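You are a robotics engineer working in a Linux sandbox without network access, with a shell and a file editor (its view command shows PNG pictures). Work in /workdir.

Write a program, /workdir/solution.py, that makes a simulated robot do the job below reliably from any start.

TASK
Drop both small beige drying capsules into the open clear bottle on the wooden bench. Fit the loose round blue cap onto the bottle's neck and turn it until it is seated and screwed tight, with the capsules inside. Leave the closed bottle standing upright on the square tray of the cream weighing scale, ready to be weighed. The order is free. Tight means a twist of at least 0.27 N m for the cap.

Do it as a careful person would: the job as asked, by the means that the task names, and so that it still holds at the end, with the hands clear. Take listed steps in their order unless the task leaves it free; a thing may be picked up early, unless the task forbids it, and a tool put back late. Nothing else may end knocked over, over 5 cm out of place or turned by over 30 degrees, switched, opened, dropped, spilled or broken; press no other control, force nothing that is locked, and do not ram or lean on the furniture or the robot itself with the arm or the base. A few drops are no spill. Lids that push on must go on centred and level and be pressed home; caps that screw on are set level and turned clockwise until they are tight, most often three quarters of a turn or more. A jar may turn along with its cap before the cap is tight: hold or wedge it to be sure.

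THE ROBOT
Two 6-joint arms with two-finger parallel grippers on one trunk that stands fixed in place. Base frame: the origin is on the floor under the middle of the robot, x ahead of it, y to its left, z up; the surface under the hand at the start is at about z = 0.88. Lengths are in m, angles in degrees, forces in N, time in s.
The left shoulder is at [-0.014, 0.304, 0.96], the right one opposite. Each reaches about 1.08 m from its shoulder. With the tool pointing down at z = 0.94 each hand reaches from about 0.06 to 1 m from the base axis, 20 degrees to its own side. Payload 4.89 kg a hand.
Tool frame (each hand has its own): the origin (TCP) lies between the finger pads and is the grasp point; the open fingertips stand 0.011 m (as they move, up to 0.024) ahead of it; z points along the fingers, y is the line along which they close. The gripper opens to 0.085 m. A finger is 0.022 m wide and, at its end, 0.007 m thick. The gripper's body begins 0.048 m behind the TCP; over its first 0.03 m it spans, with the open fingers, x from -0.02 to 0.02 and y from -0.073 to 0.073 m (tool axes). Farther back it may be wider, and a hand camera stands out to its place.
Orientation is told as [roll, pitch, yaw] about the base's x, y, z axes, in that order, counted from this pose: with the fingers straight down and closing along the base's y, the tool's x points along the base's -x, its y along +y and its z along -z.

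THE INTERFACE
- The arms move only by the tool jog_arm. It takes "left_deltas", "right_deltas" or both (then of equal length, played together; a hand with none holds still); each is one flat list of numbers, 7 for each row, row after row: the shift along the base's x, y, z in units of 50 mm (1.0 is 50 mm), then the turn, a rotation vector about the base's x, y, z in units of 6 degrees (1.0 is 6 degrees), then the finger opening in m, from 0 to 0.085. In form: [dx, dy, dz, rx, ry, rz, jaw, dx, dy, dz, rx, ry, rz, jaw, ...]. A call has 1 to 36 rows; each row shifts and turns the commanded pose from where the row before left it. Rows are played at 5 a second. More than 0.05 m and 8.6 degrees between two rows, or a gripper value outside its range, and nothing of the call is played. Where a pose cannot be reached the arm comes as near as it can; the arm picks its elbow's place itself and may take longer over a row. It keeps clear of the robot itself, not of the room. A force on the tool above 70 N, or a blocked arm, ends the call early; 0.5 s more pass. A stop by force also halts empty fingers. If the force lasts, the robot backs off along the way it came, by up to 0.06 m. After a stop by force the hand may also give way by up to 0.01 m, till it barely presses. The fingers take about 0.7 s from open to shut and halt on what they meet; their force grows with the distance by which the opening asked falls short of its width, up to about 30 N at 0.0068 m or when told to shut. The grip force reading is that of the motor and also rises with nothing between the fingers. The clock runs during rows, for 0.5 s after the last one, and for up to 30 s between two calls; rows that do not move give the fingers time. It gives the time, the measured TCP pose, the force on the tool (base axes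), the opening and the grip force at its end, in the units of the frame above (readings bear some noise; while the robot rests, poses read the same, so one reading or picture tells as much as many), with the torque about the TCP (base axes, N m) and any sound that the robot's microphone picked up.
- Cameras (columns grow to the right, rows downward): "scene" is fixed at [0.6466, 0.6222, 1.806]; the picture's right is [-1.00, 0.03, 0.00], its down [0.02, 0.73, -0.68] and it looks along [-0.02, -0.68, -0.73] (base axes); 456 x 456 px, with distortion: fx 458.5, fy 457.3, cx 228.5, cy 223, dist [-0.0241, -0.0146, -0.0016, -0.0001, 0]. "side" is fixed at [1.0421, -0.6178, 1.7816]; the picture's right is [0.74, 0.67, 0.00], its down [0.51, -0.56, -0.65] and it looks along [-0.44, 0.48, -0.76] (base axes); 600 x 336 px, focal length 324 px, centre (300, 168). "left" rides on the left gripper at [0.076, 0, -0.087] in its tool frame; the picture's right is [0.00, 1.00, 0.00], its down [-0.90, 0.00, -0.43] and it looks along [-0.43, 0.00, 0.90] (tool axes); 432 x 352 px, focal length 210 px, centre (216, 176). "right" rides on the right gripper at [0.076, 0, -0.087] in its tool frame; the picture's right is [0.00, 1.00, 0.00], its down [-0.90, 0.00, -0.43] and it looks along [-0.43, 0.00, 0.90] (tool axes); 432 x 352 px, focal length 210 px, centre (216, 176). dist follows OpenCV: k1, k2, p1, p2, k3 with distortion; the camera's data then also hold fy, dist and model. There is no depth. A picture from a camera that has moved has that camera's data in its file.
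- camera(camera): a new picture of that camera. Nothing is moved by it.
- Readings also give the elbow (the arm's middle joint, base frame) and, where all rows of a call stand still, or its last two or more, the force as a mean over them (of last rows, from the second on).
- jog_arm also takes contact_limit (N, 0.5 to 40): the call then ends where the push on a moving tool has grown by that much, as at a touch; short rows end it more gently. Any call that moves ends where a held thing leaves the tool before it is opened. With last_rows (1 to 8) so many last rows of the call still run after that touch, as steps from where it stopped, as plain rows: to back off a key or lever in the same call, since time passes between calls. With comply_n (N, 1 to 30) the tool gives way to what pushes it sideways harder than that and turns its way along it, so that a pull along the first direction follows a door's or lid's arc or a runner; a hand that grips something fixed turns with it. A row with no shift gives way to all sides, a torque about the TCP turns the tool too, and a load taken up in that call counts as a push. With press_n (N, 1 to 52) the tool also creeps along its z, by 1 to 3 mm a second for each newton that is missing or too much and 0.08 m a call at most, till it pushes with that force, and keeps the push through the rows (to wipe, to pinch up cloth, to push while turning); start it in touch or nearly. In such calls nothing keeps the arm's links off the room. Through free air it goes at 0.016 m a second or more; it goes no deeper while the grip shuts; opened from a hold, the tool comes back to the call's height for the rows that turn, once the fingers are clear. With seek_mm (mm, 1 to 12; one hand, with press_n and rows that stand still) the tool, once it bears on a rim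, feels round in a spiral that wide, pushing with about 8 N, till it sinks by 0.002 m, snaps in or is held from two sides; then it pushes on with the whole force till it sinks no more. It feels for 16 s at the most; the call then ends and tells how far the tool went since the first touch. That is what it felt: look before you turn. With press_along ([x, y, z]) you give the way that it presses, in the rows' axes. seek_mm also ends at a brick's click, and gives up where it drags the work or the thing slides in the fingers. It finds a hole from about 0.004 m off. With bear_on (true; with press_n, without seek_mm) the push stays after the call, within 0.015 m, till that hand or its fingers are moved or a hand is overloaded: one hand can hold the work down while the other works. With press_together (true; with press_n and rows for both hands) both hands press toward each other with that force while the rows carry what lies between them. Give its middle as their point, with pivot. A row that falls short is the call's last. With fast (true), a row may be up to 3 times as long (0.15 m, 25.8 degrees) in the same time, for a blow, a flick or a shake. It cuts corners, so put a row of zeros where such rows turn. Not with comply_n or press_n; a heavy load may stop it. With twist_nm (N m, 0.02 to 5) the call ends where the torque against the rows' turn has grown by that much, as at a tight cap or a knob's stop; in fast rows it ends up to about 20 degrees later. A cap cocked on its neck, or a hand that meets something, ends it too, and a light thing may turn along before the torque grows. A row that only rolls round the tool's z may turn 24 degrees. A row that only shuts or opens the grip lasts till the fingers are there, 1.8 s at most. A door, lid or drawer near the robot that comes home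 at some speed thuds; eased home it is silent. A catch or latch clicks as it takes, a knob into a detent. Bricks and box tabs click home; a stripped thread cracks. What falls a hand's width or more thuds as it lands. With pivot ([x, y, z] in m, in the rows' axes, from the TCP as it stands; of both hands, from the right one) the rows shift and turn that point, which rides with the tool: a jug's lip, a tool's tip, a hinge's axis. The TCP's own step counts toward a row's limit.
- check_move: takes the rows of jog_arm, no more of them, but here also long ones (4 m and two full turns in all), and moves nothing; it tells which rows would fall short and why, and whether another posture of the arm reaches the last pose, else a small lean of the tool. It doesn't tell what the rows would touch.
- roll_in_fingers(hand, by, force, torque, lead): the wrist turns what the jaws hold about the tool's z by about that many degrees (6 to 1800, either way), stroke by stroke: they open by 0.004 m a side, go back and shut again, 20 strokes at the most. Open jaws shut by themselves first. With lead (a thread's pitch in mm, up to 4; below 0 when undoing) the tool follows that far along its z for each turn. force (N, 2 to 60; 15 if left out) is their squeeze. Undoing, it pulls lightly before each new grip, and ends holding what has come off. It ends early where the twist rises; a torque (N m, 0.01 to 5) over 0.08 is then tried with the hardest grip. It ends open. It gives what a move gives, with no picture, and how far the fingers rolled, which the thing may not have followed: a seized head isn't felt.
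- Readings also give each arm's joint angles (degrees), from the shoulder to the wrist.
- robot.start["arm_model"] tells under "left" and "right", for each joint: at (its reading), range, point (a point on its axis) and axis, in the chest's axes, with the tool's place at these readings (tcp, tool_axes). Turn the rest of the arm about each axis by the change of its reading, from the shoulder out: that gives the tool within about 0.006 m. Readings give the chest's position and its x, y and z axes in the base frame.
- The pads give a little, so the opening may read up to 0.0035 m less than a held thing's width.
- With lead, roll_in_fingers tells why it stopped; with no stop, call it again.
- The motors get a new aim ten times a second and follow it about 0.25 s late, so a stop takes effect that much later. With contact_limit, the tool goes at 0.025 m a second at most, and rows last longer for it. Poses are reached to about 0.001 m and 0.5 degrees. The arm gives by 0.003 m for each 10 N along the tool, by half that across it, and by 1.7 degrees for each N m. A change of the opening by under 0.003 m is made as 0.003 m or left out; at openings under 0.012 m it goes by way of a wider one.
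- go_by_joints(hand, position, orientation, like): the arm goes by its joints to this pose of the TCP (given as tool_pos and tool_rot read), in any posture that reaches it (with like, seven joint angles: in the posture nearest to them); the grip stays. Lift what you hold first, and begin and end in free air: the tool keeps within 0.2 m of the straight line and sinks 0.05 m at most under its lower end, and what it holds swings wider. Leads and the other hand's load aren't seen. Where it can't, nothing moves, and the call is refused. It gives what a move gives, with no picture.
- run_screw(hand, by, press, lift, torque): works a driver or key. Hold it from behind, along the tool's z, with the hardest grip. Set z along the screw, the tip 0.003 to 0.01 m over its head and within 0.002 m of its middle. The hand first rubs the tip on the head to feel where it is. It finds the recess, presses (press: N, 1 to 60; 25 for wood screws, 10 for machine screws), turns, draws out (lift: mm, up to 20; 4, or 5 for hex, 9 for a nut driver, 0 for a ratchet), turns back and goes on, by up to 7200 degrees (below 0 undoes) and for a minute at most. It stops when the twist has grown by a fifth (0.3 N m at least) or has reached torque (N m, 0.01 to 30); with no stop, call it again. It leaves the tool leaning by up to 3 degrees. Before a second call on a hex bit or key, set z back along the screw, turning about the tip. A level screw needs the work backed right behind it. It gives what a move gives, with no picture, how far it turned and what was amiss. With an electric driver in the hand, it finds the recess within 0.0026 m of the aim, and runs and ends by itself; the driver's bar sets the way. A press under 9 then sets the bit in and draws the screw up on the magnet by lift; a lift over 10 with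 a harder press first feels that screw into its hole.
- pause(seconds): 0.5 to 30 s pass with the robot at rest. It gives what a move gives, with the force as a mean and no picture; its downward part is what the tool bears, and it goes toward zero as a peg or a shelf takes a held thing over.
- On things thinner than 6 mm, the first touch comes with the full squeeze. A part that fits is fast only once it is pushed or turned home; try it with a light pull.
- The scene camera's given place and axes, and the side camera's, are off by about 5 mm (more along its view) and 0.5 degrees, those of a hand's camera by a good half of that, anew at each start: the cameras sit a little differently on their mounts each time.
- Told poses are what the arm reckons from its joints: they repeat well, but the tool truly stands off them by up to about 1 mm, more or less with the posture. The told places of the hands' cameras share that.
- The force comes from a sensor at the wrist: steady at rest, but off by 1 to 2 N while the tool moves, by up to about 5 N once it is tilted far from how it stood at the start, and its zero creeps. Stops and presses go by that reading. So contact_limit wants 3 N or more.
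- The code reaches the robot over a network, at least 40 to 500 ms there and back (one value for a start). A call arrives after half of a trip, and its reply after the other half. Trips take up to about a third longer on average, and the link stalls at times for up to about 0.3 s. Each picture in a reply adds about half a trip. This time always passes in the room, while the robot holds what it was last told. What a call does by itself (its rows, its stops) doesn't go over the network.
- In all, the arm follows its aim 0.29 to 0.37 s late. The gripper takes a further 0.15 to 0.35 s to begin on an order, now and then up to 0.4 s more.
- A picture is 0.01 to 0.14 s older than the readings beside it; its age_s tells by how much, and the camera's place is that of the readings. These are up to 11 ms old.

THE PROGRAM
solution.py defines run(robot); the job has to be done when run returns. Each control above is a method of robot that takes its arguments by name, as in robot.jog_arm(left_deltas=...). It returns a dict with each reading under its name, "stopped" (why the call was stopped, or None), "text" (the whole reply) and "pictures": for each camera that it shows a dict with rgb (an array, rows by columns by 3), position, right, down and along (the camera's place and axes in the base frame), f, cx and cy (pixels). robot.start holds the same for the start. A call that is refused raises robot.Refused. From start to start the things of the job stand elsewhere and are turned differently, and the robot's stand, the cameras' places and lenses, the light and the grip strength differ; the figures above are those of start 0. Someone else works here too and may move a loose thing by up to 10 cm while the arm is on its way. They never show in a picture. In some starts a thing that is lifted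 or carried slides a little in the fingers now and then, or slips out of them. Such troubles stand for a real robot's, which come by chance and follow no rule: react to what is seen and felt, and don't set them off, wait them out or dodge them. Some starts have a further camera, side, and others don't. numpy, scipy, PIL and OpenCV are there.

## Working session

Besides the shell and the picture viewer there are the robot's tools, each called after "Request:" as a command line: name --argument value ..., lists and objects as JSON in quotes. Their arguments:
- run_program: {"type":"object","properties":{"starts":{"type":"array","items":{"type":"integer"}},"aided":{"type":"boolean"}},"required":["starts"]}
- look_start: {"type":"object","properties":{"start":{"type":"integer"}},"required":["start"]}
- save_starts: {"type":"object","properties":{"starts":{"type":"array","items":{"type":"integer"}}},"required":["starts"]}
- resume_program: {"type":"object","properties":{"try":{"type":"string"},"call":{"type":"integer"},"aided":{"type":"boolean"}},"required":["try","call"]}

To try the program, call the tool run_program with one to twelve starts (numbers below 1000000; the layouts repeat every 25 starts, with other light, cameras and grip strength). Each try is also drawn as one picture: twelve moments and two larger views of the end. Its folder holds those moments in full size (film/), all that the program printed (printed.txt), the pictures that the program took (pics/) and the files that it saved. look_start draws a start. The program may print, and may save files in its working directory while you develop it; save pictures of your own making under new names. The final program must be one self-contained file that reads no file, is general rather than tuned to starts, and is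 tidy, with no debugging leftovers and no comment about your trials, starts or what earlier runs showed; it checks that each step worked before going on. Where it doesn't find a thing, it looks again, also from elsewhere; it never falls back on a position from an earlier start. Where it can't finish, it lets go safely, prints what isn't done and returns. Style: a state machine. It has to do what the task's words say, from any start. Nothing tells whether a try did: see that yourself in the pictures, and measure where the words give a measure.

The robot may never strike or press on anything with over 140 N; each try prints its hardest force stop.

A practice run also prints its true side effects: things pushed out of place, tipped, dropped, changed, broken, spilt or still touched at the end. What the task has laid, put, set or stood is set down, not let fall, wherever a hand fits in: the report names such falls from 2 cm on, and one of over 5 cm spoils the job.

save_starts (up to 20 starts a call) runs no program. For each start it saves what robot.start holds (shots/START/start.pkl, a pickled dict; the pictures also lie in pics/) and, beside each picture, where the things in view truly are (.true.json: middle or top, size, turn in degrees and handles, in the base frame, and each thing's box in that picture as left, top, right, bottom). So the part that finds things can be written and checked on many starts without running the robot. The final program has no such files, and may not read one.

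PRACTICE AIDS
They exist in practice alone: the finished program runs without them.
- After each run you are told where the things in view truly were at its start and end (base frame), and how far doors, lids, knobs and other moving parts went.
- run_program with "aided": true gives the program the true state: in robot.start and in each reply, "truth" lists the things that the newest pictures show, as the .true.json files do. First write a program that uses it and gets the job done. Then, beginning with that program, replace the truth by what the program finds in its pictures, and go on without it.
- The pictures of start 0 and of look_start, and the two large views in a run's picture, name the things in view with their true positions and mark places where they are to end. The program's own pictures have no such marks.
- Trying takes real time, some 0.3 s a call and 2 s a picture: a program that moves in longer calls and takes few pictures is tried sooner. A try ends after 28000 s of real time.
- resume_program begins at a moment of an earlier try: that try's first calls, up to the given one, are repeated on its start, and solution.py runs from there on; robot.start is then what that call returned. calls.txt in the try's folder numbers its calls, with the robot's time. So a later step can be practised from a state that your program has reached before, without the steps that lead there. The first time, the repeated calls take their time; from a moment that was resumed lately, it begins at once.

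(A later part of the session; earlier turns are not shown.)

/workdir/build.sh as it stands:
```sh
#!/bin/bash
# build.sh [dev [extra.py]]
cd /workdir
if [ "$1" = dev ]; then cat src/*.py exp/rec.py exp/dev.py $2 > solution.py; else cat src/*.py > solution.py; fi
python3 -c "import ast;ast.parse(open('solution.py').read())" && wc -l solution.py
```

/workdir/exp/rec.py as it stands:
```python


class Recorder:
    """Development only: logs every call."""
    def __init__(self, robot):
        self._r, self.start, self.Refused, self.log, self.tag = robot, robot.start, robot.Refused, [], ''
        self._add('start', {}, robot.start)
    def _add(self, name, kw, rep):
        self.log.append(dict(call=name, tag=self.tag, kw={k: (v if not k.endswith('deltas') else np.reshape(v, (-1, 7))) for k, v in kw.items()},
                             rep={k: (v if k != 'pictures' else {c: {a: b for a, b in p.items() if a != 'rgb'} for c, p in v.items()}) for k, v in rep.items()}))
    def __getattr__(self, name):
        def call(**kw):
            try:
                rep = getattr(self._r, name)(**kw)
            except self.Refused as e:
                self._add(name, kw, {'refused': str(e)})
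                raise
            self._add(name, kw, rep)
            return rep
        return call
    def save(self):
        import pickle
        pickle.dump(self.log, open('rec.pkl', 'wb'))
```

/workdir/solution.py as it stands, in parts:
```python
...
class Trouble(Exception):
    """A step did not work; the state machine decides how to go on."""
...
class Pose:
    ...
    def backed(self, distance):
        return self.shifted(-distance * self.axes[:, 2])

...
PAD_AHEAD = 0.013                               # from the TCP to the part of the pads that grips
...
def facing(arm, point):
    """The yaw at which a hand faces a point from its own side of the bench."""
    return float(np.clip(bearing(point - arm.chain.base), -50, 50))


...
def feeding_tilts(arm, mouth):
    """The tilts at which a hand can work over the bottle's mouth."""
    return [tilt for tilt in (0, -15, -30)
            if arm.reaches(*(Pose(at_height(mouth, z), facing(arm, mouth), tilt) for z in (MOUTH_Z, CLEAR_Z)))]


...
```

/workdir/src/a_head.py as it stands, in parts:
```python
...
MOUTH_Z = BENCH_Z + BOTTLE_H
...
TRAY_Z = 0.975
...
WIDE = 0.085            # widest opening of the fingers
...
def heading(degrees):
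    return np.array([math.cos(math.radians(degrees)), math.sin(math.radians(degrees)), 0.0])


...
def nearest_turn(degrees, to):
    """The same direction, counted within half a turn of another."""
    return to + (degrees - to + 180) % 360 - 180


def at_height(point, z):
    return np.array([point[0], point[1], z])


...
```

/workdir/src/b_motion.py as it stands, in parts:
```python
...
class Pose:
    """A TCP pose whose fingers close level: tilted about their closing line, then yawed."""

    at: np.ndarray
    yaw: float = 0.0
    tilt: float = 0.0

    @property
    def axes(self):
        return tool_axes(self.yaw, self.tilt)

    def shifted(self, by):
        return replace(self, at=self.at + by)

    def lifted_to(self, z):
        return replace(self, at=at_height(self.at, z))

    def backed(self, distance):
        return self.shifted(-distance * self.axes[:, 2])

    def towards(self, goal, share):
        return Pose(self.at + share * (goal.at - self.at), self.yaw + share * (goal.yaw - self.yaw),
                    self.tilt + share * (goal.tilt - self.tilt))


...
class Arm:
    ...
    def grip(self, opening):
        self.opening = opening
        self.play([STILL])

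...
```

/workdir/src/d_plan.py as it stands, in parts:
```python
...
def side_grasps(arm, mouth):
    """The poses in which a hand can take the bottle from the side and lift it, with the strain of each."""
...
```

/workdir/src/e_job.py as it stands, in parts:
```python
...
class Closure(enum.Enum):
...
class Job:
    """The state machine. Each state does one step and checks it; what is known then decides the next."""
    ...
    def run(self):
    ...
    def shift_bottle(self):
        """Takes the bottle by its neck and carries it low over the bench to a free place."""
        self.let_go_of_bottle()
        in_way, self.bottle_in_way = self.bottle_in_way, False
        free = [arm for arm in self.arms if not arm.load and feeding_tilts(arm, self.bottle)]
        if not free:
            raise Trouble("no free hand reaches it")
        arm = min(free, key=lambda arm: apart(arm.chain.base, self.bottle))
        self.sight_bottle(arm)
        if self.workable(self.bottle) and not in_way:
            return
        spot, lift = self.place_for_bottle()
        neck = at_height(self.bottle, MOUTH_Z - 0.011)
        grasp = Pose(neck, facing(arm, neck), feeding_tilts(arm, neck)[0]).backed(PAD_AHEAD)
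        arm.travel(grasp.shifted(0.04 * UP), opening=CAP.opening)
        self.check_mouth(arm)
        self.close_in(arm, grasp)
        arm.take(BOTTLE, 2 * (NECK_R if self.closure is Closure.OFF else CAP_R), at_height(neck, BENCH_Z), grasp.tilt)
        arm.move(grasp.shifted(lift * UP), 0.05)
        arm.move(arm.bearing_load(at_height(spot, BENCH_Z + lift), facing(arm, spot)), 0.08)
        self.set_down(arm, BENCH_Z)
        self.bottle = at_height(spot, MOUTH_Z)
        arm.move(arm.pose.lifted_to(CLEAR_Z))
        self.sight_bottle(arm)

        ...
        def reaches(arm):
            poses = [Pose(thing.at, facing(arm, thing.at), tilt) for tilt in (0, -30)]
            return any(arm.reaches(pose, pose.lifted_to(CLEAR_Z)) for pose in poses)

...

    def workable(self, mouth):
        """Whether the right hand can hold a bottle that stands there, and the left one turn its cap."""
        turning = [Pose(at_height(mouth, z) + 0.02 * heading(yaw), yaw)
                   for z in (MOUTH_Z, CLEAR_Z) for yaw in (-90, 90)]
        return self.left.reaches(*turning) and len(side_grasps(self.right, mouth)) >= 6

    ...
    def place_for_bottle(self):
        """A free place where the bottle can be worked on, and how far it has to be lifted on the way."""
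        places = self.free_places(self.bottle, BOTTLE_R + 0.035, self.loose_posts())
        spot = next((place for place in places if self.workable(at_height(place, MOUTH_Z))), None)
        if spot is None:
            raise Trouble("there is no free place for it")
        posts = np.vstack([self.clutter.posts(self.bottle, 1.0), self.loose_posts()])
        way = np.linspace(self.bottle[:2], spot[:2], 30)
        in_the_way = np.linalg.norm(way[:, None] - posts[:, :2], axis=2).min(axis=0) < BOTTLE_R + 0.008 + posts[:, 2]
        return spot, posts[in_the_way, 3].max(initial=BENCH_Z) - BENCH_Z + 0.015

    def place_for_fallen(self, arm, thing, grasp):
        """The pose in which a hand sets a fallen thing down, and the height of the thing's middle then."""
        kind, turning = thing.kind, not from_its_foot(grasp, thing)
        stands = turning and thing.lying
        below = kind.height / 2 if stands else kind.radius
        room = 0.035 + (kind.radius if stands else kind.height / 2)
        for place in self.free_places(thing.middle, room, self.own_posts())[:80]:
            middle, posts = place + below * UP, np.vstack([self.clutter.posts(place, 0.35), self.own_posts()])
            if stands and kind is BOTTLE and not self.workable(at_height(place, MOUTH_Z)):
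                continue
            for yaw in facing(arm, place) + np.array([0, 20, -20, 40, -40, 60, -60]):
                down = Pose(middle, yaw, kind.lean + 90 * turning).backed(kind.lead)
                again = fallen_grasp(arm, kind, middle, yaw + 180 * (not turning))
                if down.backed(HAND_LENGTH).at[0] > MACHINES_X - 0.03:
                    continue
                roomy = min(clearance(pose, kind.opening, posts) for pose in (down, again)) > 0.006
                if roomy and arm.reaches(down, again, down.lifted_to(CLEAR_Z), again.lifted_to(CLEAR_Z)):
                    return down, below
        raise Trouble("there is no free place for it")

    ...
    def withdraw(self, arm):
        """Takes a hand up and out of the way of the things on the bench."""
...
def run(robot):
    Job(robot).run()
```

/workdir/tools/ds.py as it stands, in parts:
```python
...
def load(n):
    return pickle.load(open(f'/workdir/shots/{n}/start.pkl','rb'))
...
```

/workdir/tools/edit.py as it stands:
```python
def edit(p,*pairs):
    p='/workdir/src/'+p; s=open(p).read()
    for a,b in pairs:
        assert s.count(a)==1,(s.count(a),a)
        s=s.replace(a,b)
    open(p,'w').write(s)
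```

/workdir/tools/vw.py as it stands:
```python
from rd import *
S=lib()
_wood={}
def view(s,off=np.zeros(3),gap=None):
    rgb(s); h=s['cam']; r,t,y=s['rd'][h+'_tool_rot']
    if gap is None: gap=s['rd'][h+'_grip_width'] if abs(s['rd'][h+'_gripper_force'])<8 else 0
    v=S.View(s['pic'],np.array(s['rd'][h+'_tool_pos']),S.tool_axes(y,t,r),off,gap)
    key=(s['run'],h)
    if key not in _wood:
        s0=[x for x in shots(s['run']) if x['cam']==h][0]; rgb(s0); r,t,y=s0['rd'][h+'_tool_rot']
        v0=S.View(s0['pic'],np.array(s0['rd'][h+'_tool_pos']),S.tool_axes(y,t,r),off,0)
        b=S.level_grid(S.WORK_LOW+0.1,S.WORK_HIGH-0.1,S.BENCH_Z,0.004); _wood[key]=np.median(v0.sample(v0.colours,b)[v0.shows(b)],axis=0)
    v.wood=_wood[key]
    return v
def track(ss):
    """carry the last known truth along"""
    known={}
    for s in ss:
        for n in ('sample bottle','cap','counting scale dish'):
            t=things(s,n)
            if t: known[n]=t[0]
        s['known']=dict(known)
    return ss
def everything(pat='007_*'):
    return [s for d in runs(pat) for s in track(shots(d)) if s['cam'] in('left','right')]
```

```bash
cd /workdir && python3 tools/tl.py 016_start36 1,400 | awk '/carry_bottle/{f=1} f' | sed 's/desicca\[[^]]*\]//g' | cut -c1-175 | grep -v '/park' | head -90
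```

```text
195 carry_bottle r  [ 331.9   32.3 1105.4] [  -0.7   78.1 -135.6] w68.9 F [-5.9 -1.1 -0.2] Tz-0.46 [-56.3  -0.   11.7] 
196 carry_bottle/follow_bottle CAM r  sample [ 332.   32. 1116.]  cap[ 332.   32. 1177.]
197 carry_bottle r  [ 450.4  -60.2 1105.4] [   1.    70.7 -146.7] w68.9 F [-6.  -1.5  0.4] Tz-0.24 [-56.   -0.   11.7] 
198 carry_bottle r  [ 464.2  -71.4 1105.7] [   1.    70.7 -146.7] w85.2 F [-6.2 -1.3  2.8] Tz-0.30  
199 recover r {'seconds': 2} [ 464.1  -71.4 1105.7] [   1.    70.7 -146.7] w85.2 F [-6.2 -1.3  2.9] Tz-0.30  
200 recover l  [ 360.   500.1 1199.9] [ 0.2 -0.1  0.3] w68.9 F [ 0.3 -0.6  0.6] Tz0.00  
201 recover r  [ 464.1  -71.4 1105.7] [   1.    70.7 -146.7] w85.2 F [-6.  -1.3  2.7] Tz-0.29  
203 survey/use r  [ 560.  -449.9 1159.5] [ 0.  -0.1 -0.1] w85.2 F [-0.9  0.5 -0.3] Tz0.00  
204 survey r  [ 445.3  -87.6 1200.6] [-0.1  0.  40.9] w85.2 F [ 0.1 -0.8  0. ] Tz0.00  
205 survey CAM r  sample [288. -68. 914.]  cap[ 242. -108.  913.]
207 survey l  [ 340.6  150.5 1260.2] [-0.3 -0.1 -0.1] w85.2 F [0.1 0.5 0.5] Tz-0.01  
208 survey CAM l  sample [288. -68. 914.]  cap[ 242. -108.  913.]
210 stand_up/inspect r  [ 252.6  -97.6 1080.2] [ 0.2  0.2 50. ] w85.2 F [-0.4 -0.4  0.5] Tz0.00  
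211 stand_up/inspect/spot CAM r  sample [288. -68. 914.]  cap[ 242. -108.  913.]
212 stand_up/pick/plan_pick r  [ 252.6  -97.6 1080.2] [ 0.2  0.2 50. ] w85.2 F [-0.4 -0.4  0.5] Tz0.00  
213 stand_up/pick r  [ 285.1  -68.2 1080.1] [  0.  -18.2  41.5] w85.2 F [-2.  -0.6  0.3] Tz-0.03  
214 stand_up/pick/close_in r {'contact_limit': 5} [285.7 -67.9 977.2] [  0.  -18.2  41.5] w85.2 F [-2.1  0.2  1. ] Tz-0.05  
215 stand_up/pick/close_in r {'contact_limit': 5} [284.4 -69.2 918.5] [  0.  -18.2  41.5] w85.2 F [-1.8  0.   1. ] Tz-0.04  
216 stand_up/pick r  [284.5 -69.3 918.6] [  0.  -18.3  41.5] w67.2 F [-1.4  0.1  0.8] Tz-0.04  
217 stand_up r  [ 284.2  -69.7 1079.9] [  0.  -18.2  41.5] w67.2 F [-1.4  0.3 -3.2] Tz-0.05 [-0.6  0.   4. ] 
218 stand_up r  [ 362.5  -17.3 1079.6] [ -0.1 -18.1  49.8] w67.2 F [-1.4 -0.1 -2.3] Tz-0.03 [-0.6  0.   4. ] 
219 stand_up r  [ 361.1  -16.9 1079.8] [ 0.5 72.1 50.4] w67.2 F [2.4 0.8 0.1] Tz-0.19 [-0.6  0.   4. ] 
220 stand_up/set_down r  [361.  -17.5 976.4] [ 0.5 72.1 50.4] w67.2 F [2.6 1.4 0.9] Tz-0.15 [-0.6  0.   4. ] 
221 stand_up/set_down r {'contact_limit': 4} [361.4 -17.  951.6] [ 0.2 72.2 50.2] w67.2 F [2.4 1.6 3.8] Tz-0.13 [-0.6  0.   4. ] stopped in row 15 (right hand): the force on t
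222 stand_up/set_down r  [361.4 -17.  951.6] [ 0.3 72.2 50.2] w85.2 F [2.1 1.2 3.4] Tz-0.12  
223 stand_up r  [ 361.7  -17.3 1080.5] [ 0.3 72.2 50.2] w85.2 F [2.  1.3 3. ] Tz-0.11  
224 stand_up r  [ 361.2  -17.3 1080.1] [-0.2 -0.1 49.8] w84.8 F [-0.1 -0.1  0. ] Tz0.00  
225 stand_up/inspect r  [ 373.2   -2.8 1080.1] [-0.2 -0.1 49.8] w84.8 F [-1.1  0.1  0. ] Tz0.00  
226 stand_up/inspect/spot CAM r  sample [358. -20. 948.]  cap[ 358.  -20. 1009.]
227 shift_bottle/sight_bottle r  [ 382.6    8.3 1080.2] [ 0.2  0.3 50.3] w85.2 F [-0.1 -0.2  0.3] Tz0.00  
228 shift_bottle/sight_bottle CAM r  sample [358. -20. 948.]  cap[ 358.  -20. 1009.]
229 shift_bottle r  [ 358.2  -19.9 1079.9] [-0.2 -0.1 49.8] w68.0 F [0.1 0.4 0. ] Tz0.01  
230 shift_bottle r  [ 358.7  -21.2 1057.7] [ 0.2 -0.3 50.3] w68.0 F [-0.6  0.5  0. ] Tz0.01  
231 shift_bottle/check_mouth CAM r  sample [358. -20. 948.]  cap[ 358.  -20. 1009.]
232 shift_bottle/close_in r {'contact_limit': 5} [ 357.3  -20.2 1017.6] [ 0.1 -0.2 50.2] w68.0 F [-0.5  0.3  1.1] Tz0.00  
233 shift_bottle r  [ 357.4  -20.3 1017.9] [ 0.1 -0.2 50.2] w46.4 F [-0.1 -0.2  1.3] Tz0.00  
234 shift_bottle r  [ 358.1  -20.4 1032.2] [ 0.1 -0.2 50.2] w46.4 F [-0.8  0.5 -2.9] Tz-0.01 [  0.2  -0.  137.9] 
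235 shift_bottle r  [ 360.2  -20.1 1033.7] [ 0.1  0.5 49.7] w46.4 F [-0.5 -0.3 -2.9] Tz0.00 [  0.2  -0.  137.9] 
236 shift_bottle/set_down r {'contact_limit': 4} [ 360.4  -19.6 1017.9] [ 0.1  0.5 49.7] w46.4 F [-0.6  0.3 -2.2] Tz0.01 [  0.2  -0.  137.9] stopped in row 10 (right hand): th
237 shift_bottle/set_down r  [ 360.5  -19.5 1018. ] [ 0.1  0.5 49.7] w85.2 F [-0.7  0.1  0.2] Tz0.02  
238 shift_bottle r  [ 360.2  -19.6 1080.2] [ 0.1  0.5 49.7] w85.2 F [ 0.  -0.2  0.1] Tz-0.02  
239 shift_bottle/sight_bottle r  [ 384.6    9.3 1079.9] [ 0.1  0.  50.2] w85.2 F [-0.9 -0.3  0.3] Tz0.00  
240 shift_bottle/sight_bottle CAM r  sample [360. -21. 948.]  cap[ 360.  -21. 1009.]
241 shift_bottle/sight_bottle r  [ 384.7    8.2 1080. ] [-0.3 -0.4 49.7] w85.2 F [-0.9 -0.3  0.3] Tz0.00  
242 shift_bottle/sight_bottle CAM r  sample [360. -21. 948.]  cap[ 360.  -21. 1009.]
243 shift_bottle r  [ 359.6  -21.5 1079.7] [ 0.1  0.  50.2] w68.3 F [ 0.   0.2 -0.6] Tz0.01  
244 shift_bottle r  [ 359.8  -21.1 1058.3] [ 0.1  0.1 50.2] w68.3 F [-0.8 -0.1  0.7] Tz0.01  
245 shift_bottle/check_mouth CAM r  sample [360. -21. 948.]  cap[ 360.  -21. 1009.]
246 shift_bottle/close_in r {'contact_limit': 5} [ 359.8  -21.  1017.5] [ 0.1  0.1 50.2] w68.3 F [-0.4  0.1  0.7] Tz0.00  
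247 shift_bottle r  [ 359.7  -21.  1017.8] [-0.1  0.2 49.9] w46.4 F [0.3 0.  0.5] Tz0.00  
248 shift_bottle r  [ 360.   -21.2 1033. ] [-0.1  0.2 49.9] w46.4 F [-0.7  0.4 -2.6] Tz-0.01 [ -0.3  -0.  137.8] 
249 shift_bottle r  [ 360.1  -21.3 1033.1] [ 0.3 -0.1 49.9] w46.4 F [-0.5  0.7 -2.5] Tz-0.01 [ -0.3  -0.  137.8] 
250 shift_bottle/set_down r {'contact_limit': 4} [ 360.   -20.1 1018.2] [ 0.3 -0.1 49.9] w46.4 F [-0.8  0.6 -2.1] Tz0.00 [ -0.3  -0.  137.8] stopped in row 10 (right hand): th
251 shift_bottle/set_down r  [ 360.   -20.  1018.3] [ 0.3 -0.1 49.8] w85.2 F [-0.5  0.8  0.6] Tz0.00  
252 shift_bottle r  [ 360.1  -20.5 1079.8] [-0.2 -0.2 50.2] w85.2 F [-0.9  0.   0. ] Tz-0.01  
253 shift_bottle/sight_bottle r  [ 384.1    9.  1080. ] [ 0.1  0.2 49.7] w85.2 F [-0.5  0.2  0. ] Tz0.00  
254 shift_bottle/sight_bottle CAM r  sample [360. -18. 948.]  cap[ 360.  -18. 1009.]
255 hold_bottle r  [ 560.8 -450.  1160.3] [0.  0.1 0.2] w85.2 F [-0.6  0.6  0.5] Tz0.00  
256 hold_bottle r  [ 559.9 -450.4 1159.6] [   0.2   78.1 -179.6] w85.2 F [-6. -2.  4.] Tz0.28  
257 hold_bottle/sight_bottle l  [ 384.6  -47.9 1080.3] [  0.    0.1 -50.2] w85.2 F [ 0.3  0.9 -0.1] Tz0.00  
258 hold_bottle/sight_bottle CAM l  sample [360. -18. 948.]  cap[ 360.  -18. 1009.]
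259 hold_bottle l  [ 340.8    4.5 1219.9] [  0.   -0.2 -49.7] w85.2 F [ 0.5  0.1 -0.1] Tz-0.01  
260 hold_bottle r  [ 304.2  -56.4 1110.3] [  -0.1   78.  -145.2] w85.2 F [-5.7 -1.5  2.6] Tz-0.27  
261 hold_bottle/check_mouth CAM l  sample [360. -18. 948.]  cap[ 360.  -18. 1009.]
262 hold_bottle r  [304.4 -57.6 993.1] [  -0.2   78.1 -145.2] w85.2 F [-6.2 -1.2  3.5] Tz-0.34  
263 hold_bottle/close_in r {'contact_limit': 5} [304.5 -57.  952.2] [  -0.2   78.1 -145.2] w85.2 F [-5.9 -1.4  3.2] Tz-0.30  
264 hold_bottle/check_mouth CAM l  sample [360. -18. 948.]  cap[ 360.  -18. 1009.]
265 hold_bottle/close_in r {'contact_limit': 5} [360.7 -17.8 938.5] [  -0.1   78.  -145.2] w85.2 F [-6.6 -1.1  3.4] Tz-0.38  
266 hold_bottle r  [360.7 -17.9 938.5] [  -0.2   78.  -145.2] w69.5 F [-6.7 -1.   3.6] Tz-0.41  
268 carry_bottle r  [ 360.6  -17.5 1106.5] [  -0.2   78.  -145.2] w69.5 F [-6.4 -1.6  0.3] Tz-0.30 [-57.3  -0.   11.9] 
269 carry_bottle/follow_bottle CAM r  sample [ 360.  -18. 1115.]  cap[ 360.  -18. 1176.]
270 carry_bottle r  [ 692.2 -246.  1105.6] [  -0.2   77.9 -173.1] w69.5 F [-6.8 -1.7  0.7] Tz0.13 [-57.1  -0.   11.9] 
271 carry_bottle/follow_bottle CAM r  sample [ 691. -246. 1115.]  cap[ 692. -246. 1176.]
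272 carry_bottle r  [ 910.4 -217.4 1107. ] [  -0.1   78.2 -172.5] w69.5 F [-5.9 -2.1  1.3] Tz0.18 [-57.2  -0.   11.9] 
273 carry_bottle/follow_bottle CAM r  sample [ 909. -217. 1116.]  cap[ 909. -217. 1177.]
274 carry_bottle/set_down r  [ 910.5 -217.  1057.8] [  -0.1   78.2 -172.5] w69.5 F [-6.4 -1.4  1.8] Tz0.09 [-57.2  -0.   11.9] 
275 carry_bottle/set_down r {'contact_limit': 4} [ 910.6 -217.1 1034.4] [   0.2   77.7 -172.2] w69.5 F [-5.6 -1.5  3.6] Tz0.09 [-57.2  -0.   11.9] stopped in row 14 (right han
276 carry_bottle/set_down r  [ 910.6 -217.1 1034.5] [   0.5   77.9 -171.9] w85.2 F [-6.3 -1.6  4.4] Tz0.11  
277 carry_bottle r  [ 813.5 -230.5 1055. ] [   0.4   78.1 -172. ] w85.2 F [-5.9 -1.9  4.3] Tz0.17  
278 carry_bottle CAM r  sample [ 909. -218. 1042.]  cap[ 909. -218. 1103.]
279 carry_bottle r  [ 733.5 -240.5 1135.4] [   0.4   78.1 -172.1] w85.2 F [-6.3 -2.   3.7] Tz0.18  
```

```bash
cd /workdir && cat > exp/e10.py <<'E'


def DEV(job):
    job.inside, job.closure, job.surveyed, job.tray = 2, Closure.TIGHT, True, np.array([0.92, -0.22, TRAY_Z])
    if job.right.sideways:
        job.right.yaw = nearest_turn(job.right.yaw, 180)
        job.right.grip(WIDE)
        job.withdraw(job.right)
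        job.bottle, job.bottle_in_way = np.array([0.332, 0.032, MOUTH_Z]), True
    else:
        job.bottle = np.array([0.358, -0.020, MOUTH_Z])
        job.workable = lambda *a: True
    job.run()
E
./build.sh dev exp/e10.py; sed -n '193,197p;226,228p' runs/016_start36/calls.txt | cut -c1-150
```

```text
1794 solution.py
193 484.3 s jog_arm
194 489.3 s jog_arm
195 492.8 s jog_arm
196 493.3 s camera
197 497.0 s jog_arm
226 580.9 s camera
227 583.1 s jog_arm
228 583.6 s camera
```

Request:
resume_program --try "016_start36" --call 194 --aided true

```text
start 36: the program ran to its end; ended at 592 s after 41 calls; force stops 0; side effects: none; picture: runs/017_start36/film.png
truly, at the start (base frame, m): desiccant capsule middle [0.428, -0.293, 0.895], turned 152.0 degrees; sample bottle middle [0.33, 0.034, 0.948], turned 69.0 degrees; desiccant capsule middle [0.295, -0.179, 0.895], turned -45.0 degrees; counting scale dish top [0.92, -0.22, 0.975], turned -90.0 degrees; cap middle [0.323, 0.14, 0.893], turned -90.0 degrees; sanding block middle [0.413, 0.26, 0.895], turned -10.0 degrees; ground spacer middle [0.493, 0.15, 0.886], turned -78.0 degrees; hex bolt middle [0.53, -0.224, 0.887], turned -89.0 degrees; large nut middle [0.542, -0.147, 0.888], turned -96.0 degrees; hex bolt middle [0.568, -0.357, 0.887], turned -91.0 degrees
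truly, at the end (base frame, m): desiccant capsule middle [0.909, -0.212, 0.994], turned 164.0 degrees; sample bottle middle [0.92, -0.22, 1.042], turned 30.0 degrees; desiccant capsule middle [0.923, -0.236, 0.994], turned -97.0 degrees; counting scale dish top [0.92, -0.22, 0.974], turned -90.0 degrees; cap middle [0.92, -0.22, 1.103], turned -37.0 degrees; counting scale zero button middle [0.755, -0.245, 0.93], slid to -0.0 (shut 0.0, open 0.004); counting scale piece dial middle [0.748, -0.308, 0.922], turned to 0.0 degrees (shut 0.0, open 180.0); counting scale pan middle [0.92, -0.22, 0.978], slid to 0.001 (shut -0.003, open 0.014); counting scale switch middle [0.82, -0.362, 0.922], turned to -0.0 degrees (shut 0.0, open 90.0); hex bolt middle [0.653, -0.224, 0.887], turned -83.0 degrees; large nut middle [0.632, -0.146, 0.888], turned -97.0 degrees; large nut middle [0.679, -0.101, 0.888], turned -86.0 degrees; hex bolt middle [0.619, -0.357, 0.887], turned -96.0 degrees; large nut middle [0.634, -0.1, 0.888], turned -98.0 degrees; thickness gauge lever middle [0.928, 0.022, 1.152], turned to -0.0 degrees (shut 0.0, open 70.0); hex bolt middle [0.568, -0.357, 0.887], turned -91.0 degrees
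truly, parts that move: thickness gauge switch turns from 0 (shut) to 90 (open) degrees: 0 at the start, 0 to 0 on the way, 0 at the end; hand tapper crank turns from 0 (shut) to 2345 (open) degrees: 0 at the start, 0 to 0 on the way, 0 at the end; thickness gauge lever turns from 0 (shut) to 70 (open) degrees: -0 at the start, -0 to -0 on the way, -0 at the end; thickness gauge plunger slides from 0 (shut) to 58 (open) mm: -0 at the start, -0 to -0 on the way, -0 at the end; hand tapper spindle slides from 0 (shut) to 11 (open) mm: 0 at the start, 0 to 0 on the way, 0 at the end; hand tapper oiler button slides from 0 (shut) to 4 (open) mm: -0 at the start, -0 to -0 on the way, -0 at the end; hand tapper carriage slides from 0 (shut) to 100 (open) mm: 0 at the start, 0 to 0 on the way, 0 at the end; dowel collar steel dowel slides from 0 (shut) to 13 (open) mm: 0 at the start, 0 to 0 on the way, 0 at the end
Done: the closed bottle stands on the tray with both capsules in it.
shif_bott hold_bott carr_bott cpu 3
```

```bash
cd /workdir && python3 - <<'E'
import sys; sys.path.insert(0,'tools')
from vw import *
start=pickle.load(open('runs/016_start36/rec.pkl','rb'))[0]['rep']
class R: pass
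r=R(); r.start=start
job=S.Job(r)
ys=np.arange(-0.20,0.33,0.04)
print('     ',' '.join('%5.2f'%y for y in ys))
for x in np.arange(0.24,0.80,0.04):
    row=[]
    for y in ys:
        m=np.array([x,y,S.MOUTH_Z])
        turning=[S.Pose(S.at_height(m,z)+0.02*S.heading(yaw),yaw) for z in (S.MOUTH_Z,S.CLEAR_Z) for yaw in(-90,90)]
        row.append('%4d%s'%(len(S.side_grasps(job.right,m)),' ' if job.left.reaches(*turning) else 'L'))
    print('%5.2f'%x,' '.join(row))
import glob,json
B=[]
for d in sorted(glob.glob('runs/0*')):
    try: t=pickle.load(open(d+'/rec.pkl','rb'))[0]['rep'].get('truth',[])
    except Exception: continue
    n=int(d.split('start')[-1])%25
    for x in t:
        if x['name']=='sample bottle' and x['centre'][2]<0.96 and not d.startswith('runs/017'): B.append((n,round(x['centre'][0],2),round(x['centre'][1],2)))
print(sorted(set(B)))
E
```

```text
      -0.20 -0.16 -0.12 -0.08 -0.04  0.00  0.04  0.08  0.12  0.16  0.20  0.24  0.28  0.32
 0.24    0L    0L    0L    0     0     0     1     8     8     8     9     9     9     9 
 0.28    0L    0     0     0     0     2     6     8    10     9     9    10    10     9 
 0.32    1     1     1     2     2     3    10    10    10    10    11    11    10    11 
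 0.36    2     2     4     3     4    10    11    11    12    12    11    11    12    11 
 0.40    3     4     5     6    10    13    12    13    12    13    13    13    12    13 
 0.44    4     5     7     9    14    14    15    15    15    14    15    14    14    14 
 0.48    6     7    13    14    15    15    16    16    17    17    16    16    16    15 
 0.52   11    14    14    15    15    16    16    17    18    18    18    18    17    17 
 0.56   14    15    15    15    16    16    17    18    18    18    19    19    18    17 
 0.60   15L   15    15    16    16    17    18    18    18    19    19    18    17    14 
 0.64   16L   17    17    16    17    17    18    19    18    19    19    17    15    11 
 0.68   16L   17L   17    18    17    18    19    19    19    19    17    15    12     7 
 0.72   16L   17L   18L   18L   18    18    19    19    18    18    16    12     8     0 
 0.76   17L   17L   18L   19L   18L   19    19    18    17    15    12     8     0     0 
 0.80   17L   18L   18L   19L   19L   18L   18L   16    15    12     7     0     0     0 
[(0, 0.5, -0.11), (1, 0.66, 0.08), (2, 0.53, 0.03), (3, 0.54, 0.06), (4, 0.73, 0.08), (5, 0.37, 0.17), (6, 0.37, 0.02), (7, 0.6, 0.01), (8, 0.37, 0.06), (9, 0.41, 0.09), (10, 0.58, -0.07), (11, 0.33, 0.03), (12, 0.66, 0.05), (13, 0.43, 0.14), (14, 0.53, 0.09), (15, 0.61, 0.04), (16, 0.4, -0.05), (17, 0.61, 0.04), (18, 0.35, 0.15), (19, 0.29, 0.04), (20, 0.56, 0.05), (21, 0.75, 0.05), (22, 0.41, 0.14), (23, 0.36, -0.19), (24, 0.41, -0.01)]
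```

```bash
cd /workdir && PYTHONPATH=tools python3 - <<'E'
from edit import edit
edit('e_job.py',
('''    def workable(self, mouth):
        """Whether the right hand can hold a bottle that stands there, and the left one turn its cap."""
''','''    def workable(self, mouth, ways=6):
        """Whether the left hand can turn the cap of a bottle that stands there, and the right has ways to hold it."""
'''),
("len(side_grasps(self.right, mouth)) >= 6","len(side_grasps(self.right, mouth)) >= ways"),
("if self.workable(at_height(place, MOUTH_Z))), None)","if self.workable(place, 10)), None)"),
("not self.workable(at_height(place, MOUTH_Z)):","not self.workable(place, 10):"),
("""        if self.workable(self.bottle) and not in_way:
            return
        spot, lift = self.place_for_bottle()
        neck = at_height(self.bottle, MOUTH_Z - 0.011)
        grasp = Pose(neck, facing(arm, neck), feeding_tilts(arm, neck)[0]).backed(PAD_AHEAD)
""","""        if self.workable(self.bottle) and not in_way:
            return
        spot, lift = self.place_for_bottle()
        neck, tilts = at_height(self.bottle, MOUTH_Z - 0.011), feeding_tilts(arm, self.bottle)
        if not tilts:
            raise Trouble(f"it has been moved out of the {arm.name} hand's reach")
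        grasp = Pose(neck, facing(arm, neck), tilts[0]).backed(PAD_AHEAD)
"""),
("def workable(self, mouth, ways=6)","def workable(self, place, ways=6)"),
("Pose(at_height(mouth, z) + 0.02 * heading(yaw), yaw)","Pose(at_height(place, z) + 0.02 * heading(yaw), yaw)"),
("side_grasps(self.right, mouth)) >= ways","side_grasps(self.right, place)) >= ways"))
E
./build.sh; awk 'length>120{print FILENAME": "FNR}' solution.py; python3 -m pyflakes solution.py 2>&1 | head; python3 - <<'E'
import ast,re
src=open('/workdir/solution.py').read(); t=ast.parse(src)
names=[n.name for n in ast.walk(t) if isinstance(n,(ast.FunctionDef,ast.ClassDef))]+[x.id for n in t.body if isinstance(n,ast.Assign) for tg in n.targets for x in ast.walk(tg) if isinstance(x,ast.Name)]
print([n for n in names if len(re.findall(r'\b'+n+r'\b',src))<2])
print([l for l in src.split('\n') if re.search(r'truth|open\(|pickle|debug|trial|start \d',l)])
E
grep -n -B3 -A2 '^# -----' solution.py | head -50
```

```text
1727 solution.py
python3.13: No module named pyflakes
['force', 'survey', 'find_tray', 'stand_up', 'shift_bottle', 'pick_capsule', 'drop_capsule', 'hold_bottle', 'pick_cap', 'seat_cap', 'screw_cap', 'carry_bottle']
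[]
103-    return bool(np.all(point[:2] > low) and np.all(point[:2] < high))
104-
105-
106:# ---------------------------------------------------------------- moving
107-
108-STILL = (np.zeros(3), np.zeros(3))      # a row that does not move
--
404-
405-
406-
407:# ---------------------------------------------------------------- seeing
408-
409-CAMERA_MOUNT = np.array([0.076, 0.0, -0.087])
--
904-        return np.c_[self.grid[near][:, :2], np.full(len(tops), self.STEP / 2), tops]
905-
906-
907:# ---------------------------------------------------------------- choosing poses
908-
909-PAD_AHEAD = 0.013                               # from the TCP to the part of the pads that grips
--
983-    return np.min(np.linalg.norm(posts[:, :2] - point[:2], axis=1) - posts[:, 2], initial=1.0)
984-
985-
986:# ---------------------------------------------------------------- the job
987-
988-class State(enum.Enum):
```

```bash
cd /workdir && PYTHONPATH=tools python3 - <<'E'
from edit import edit
edit('b_motion.py',('''    @property
    def force(self):
        return np.array(self.readings[self.name + "_contact_force"])

''',''))
s=open('src/b_motion.py').read().rstrip('\n')+'\n'; open('src/b_motion.py','w').write(s)
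s=open('src/c_vision.py').read().lstrip('\n'); open('src/c_vision.py','w').write('\n\n'+s)
E
./build.sh; python3 - <<'E'
import re
s=open('/workdir/solution.py').read()
print('triple blanks',len(re.findall(r'\n\n\n\n',s)), 'trailing ws',len(re.findall(r' \n',s)), repr(s[-60:]))
E
cp solution.py exp/final_a.py
```

```text
1722 solution.py
triple blanks 0 trailing ws 0 'n the tray"]) + ".")\n\n\ndef run(robot):\n    Job(robot).run()\n'
```

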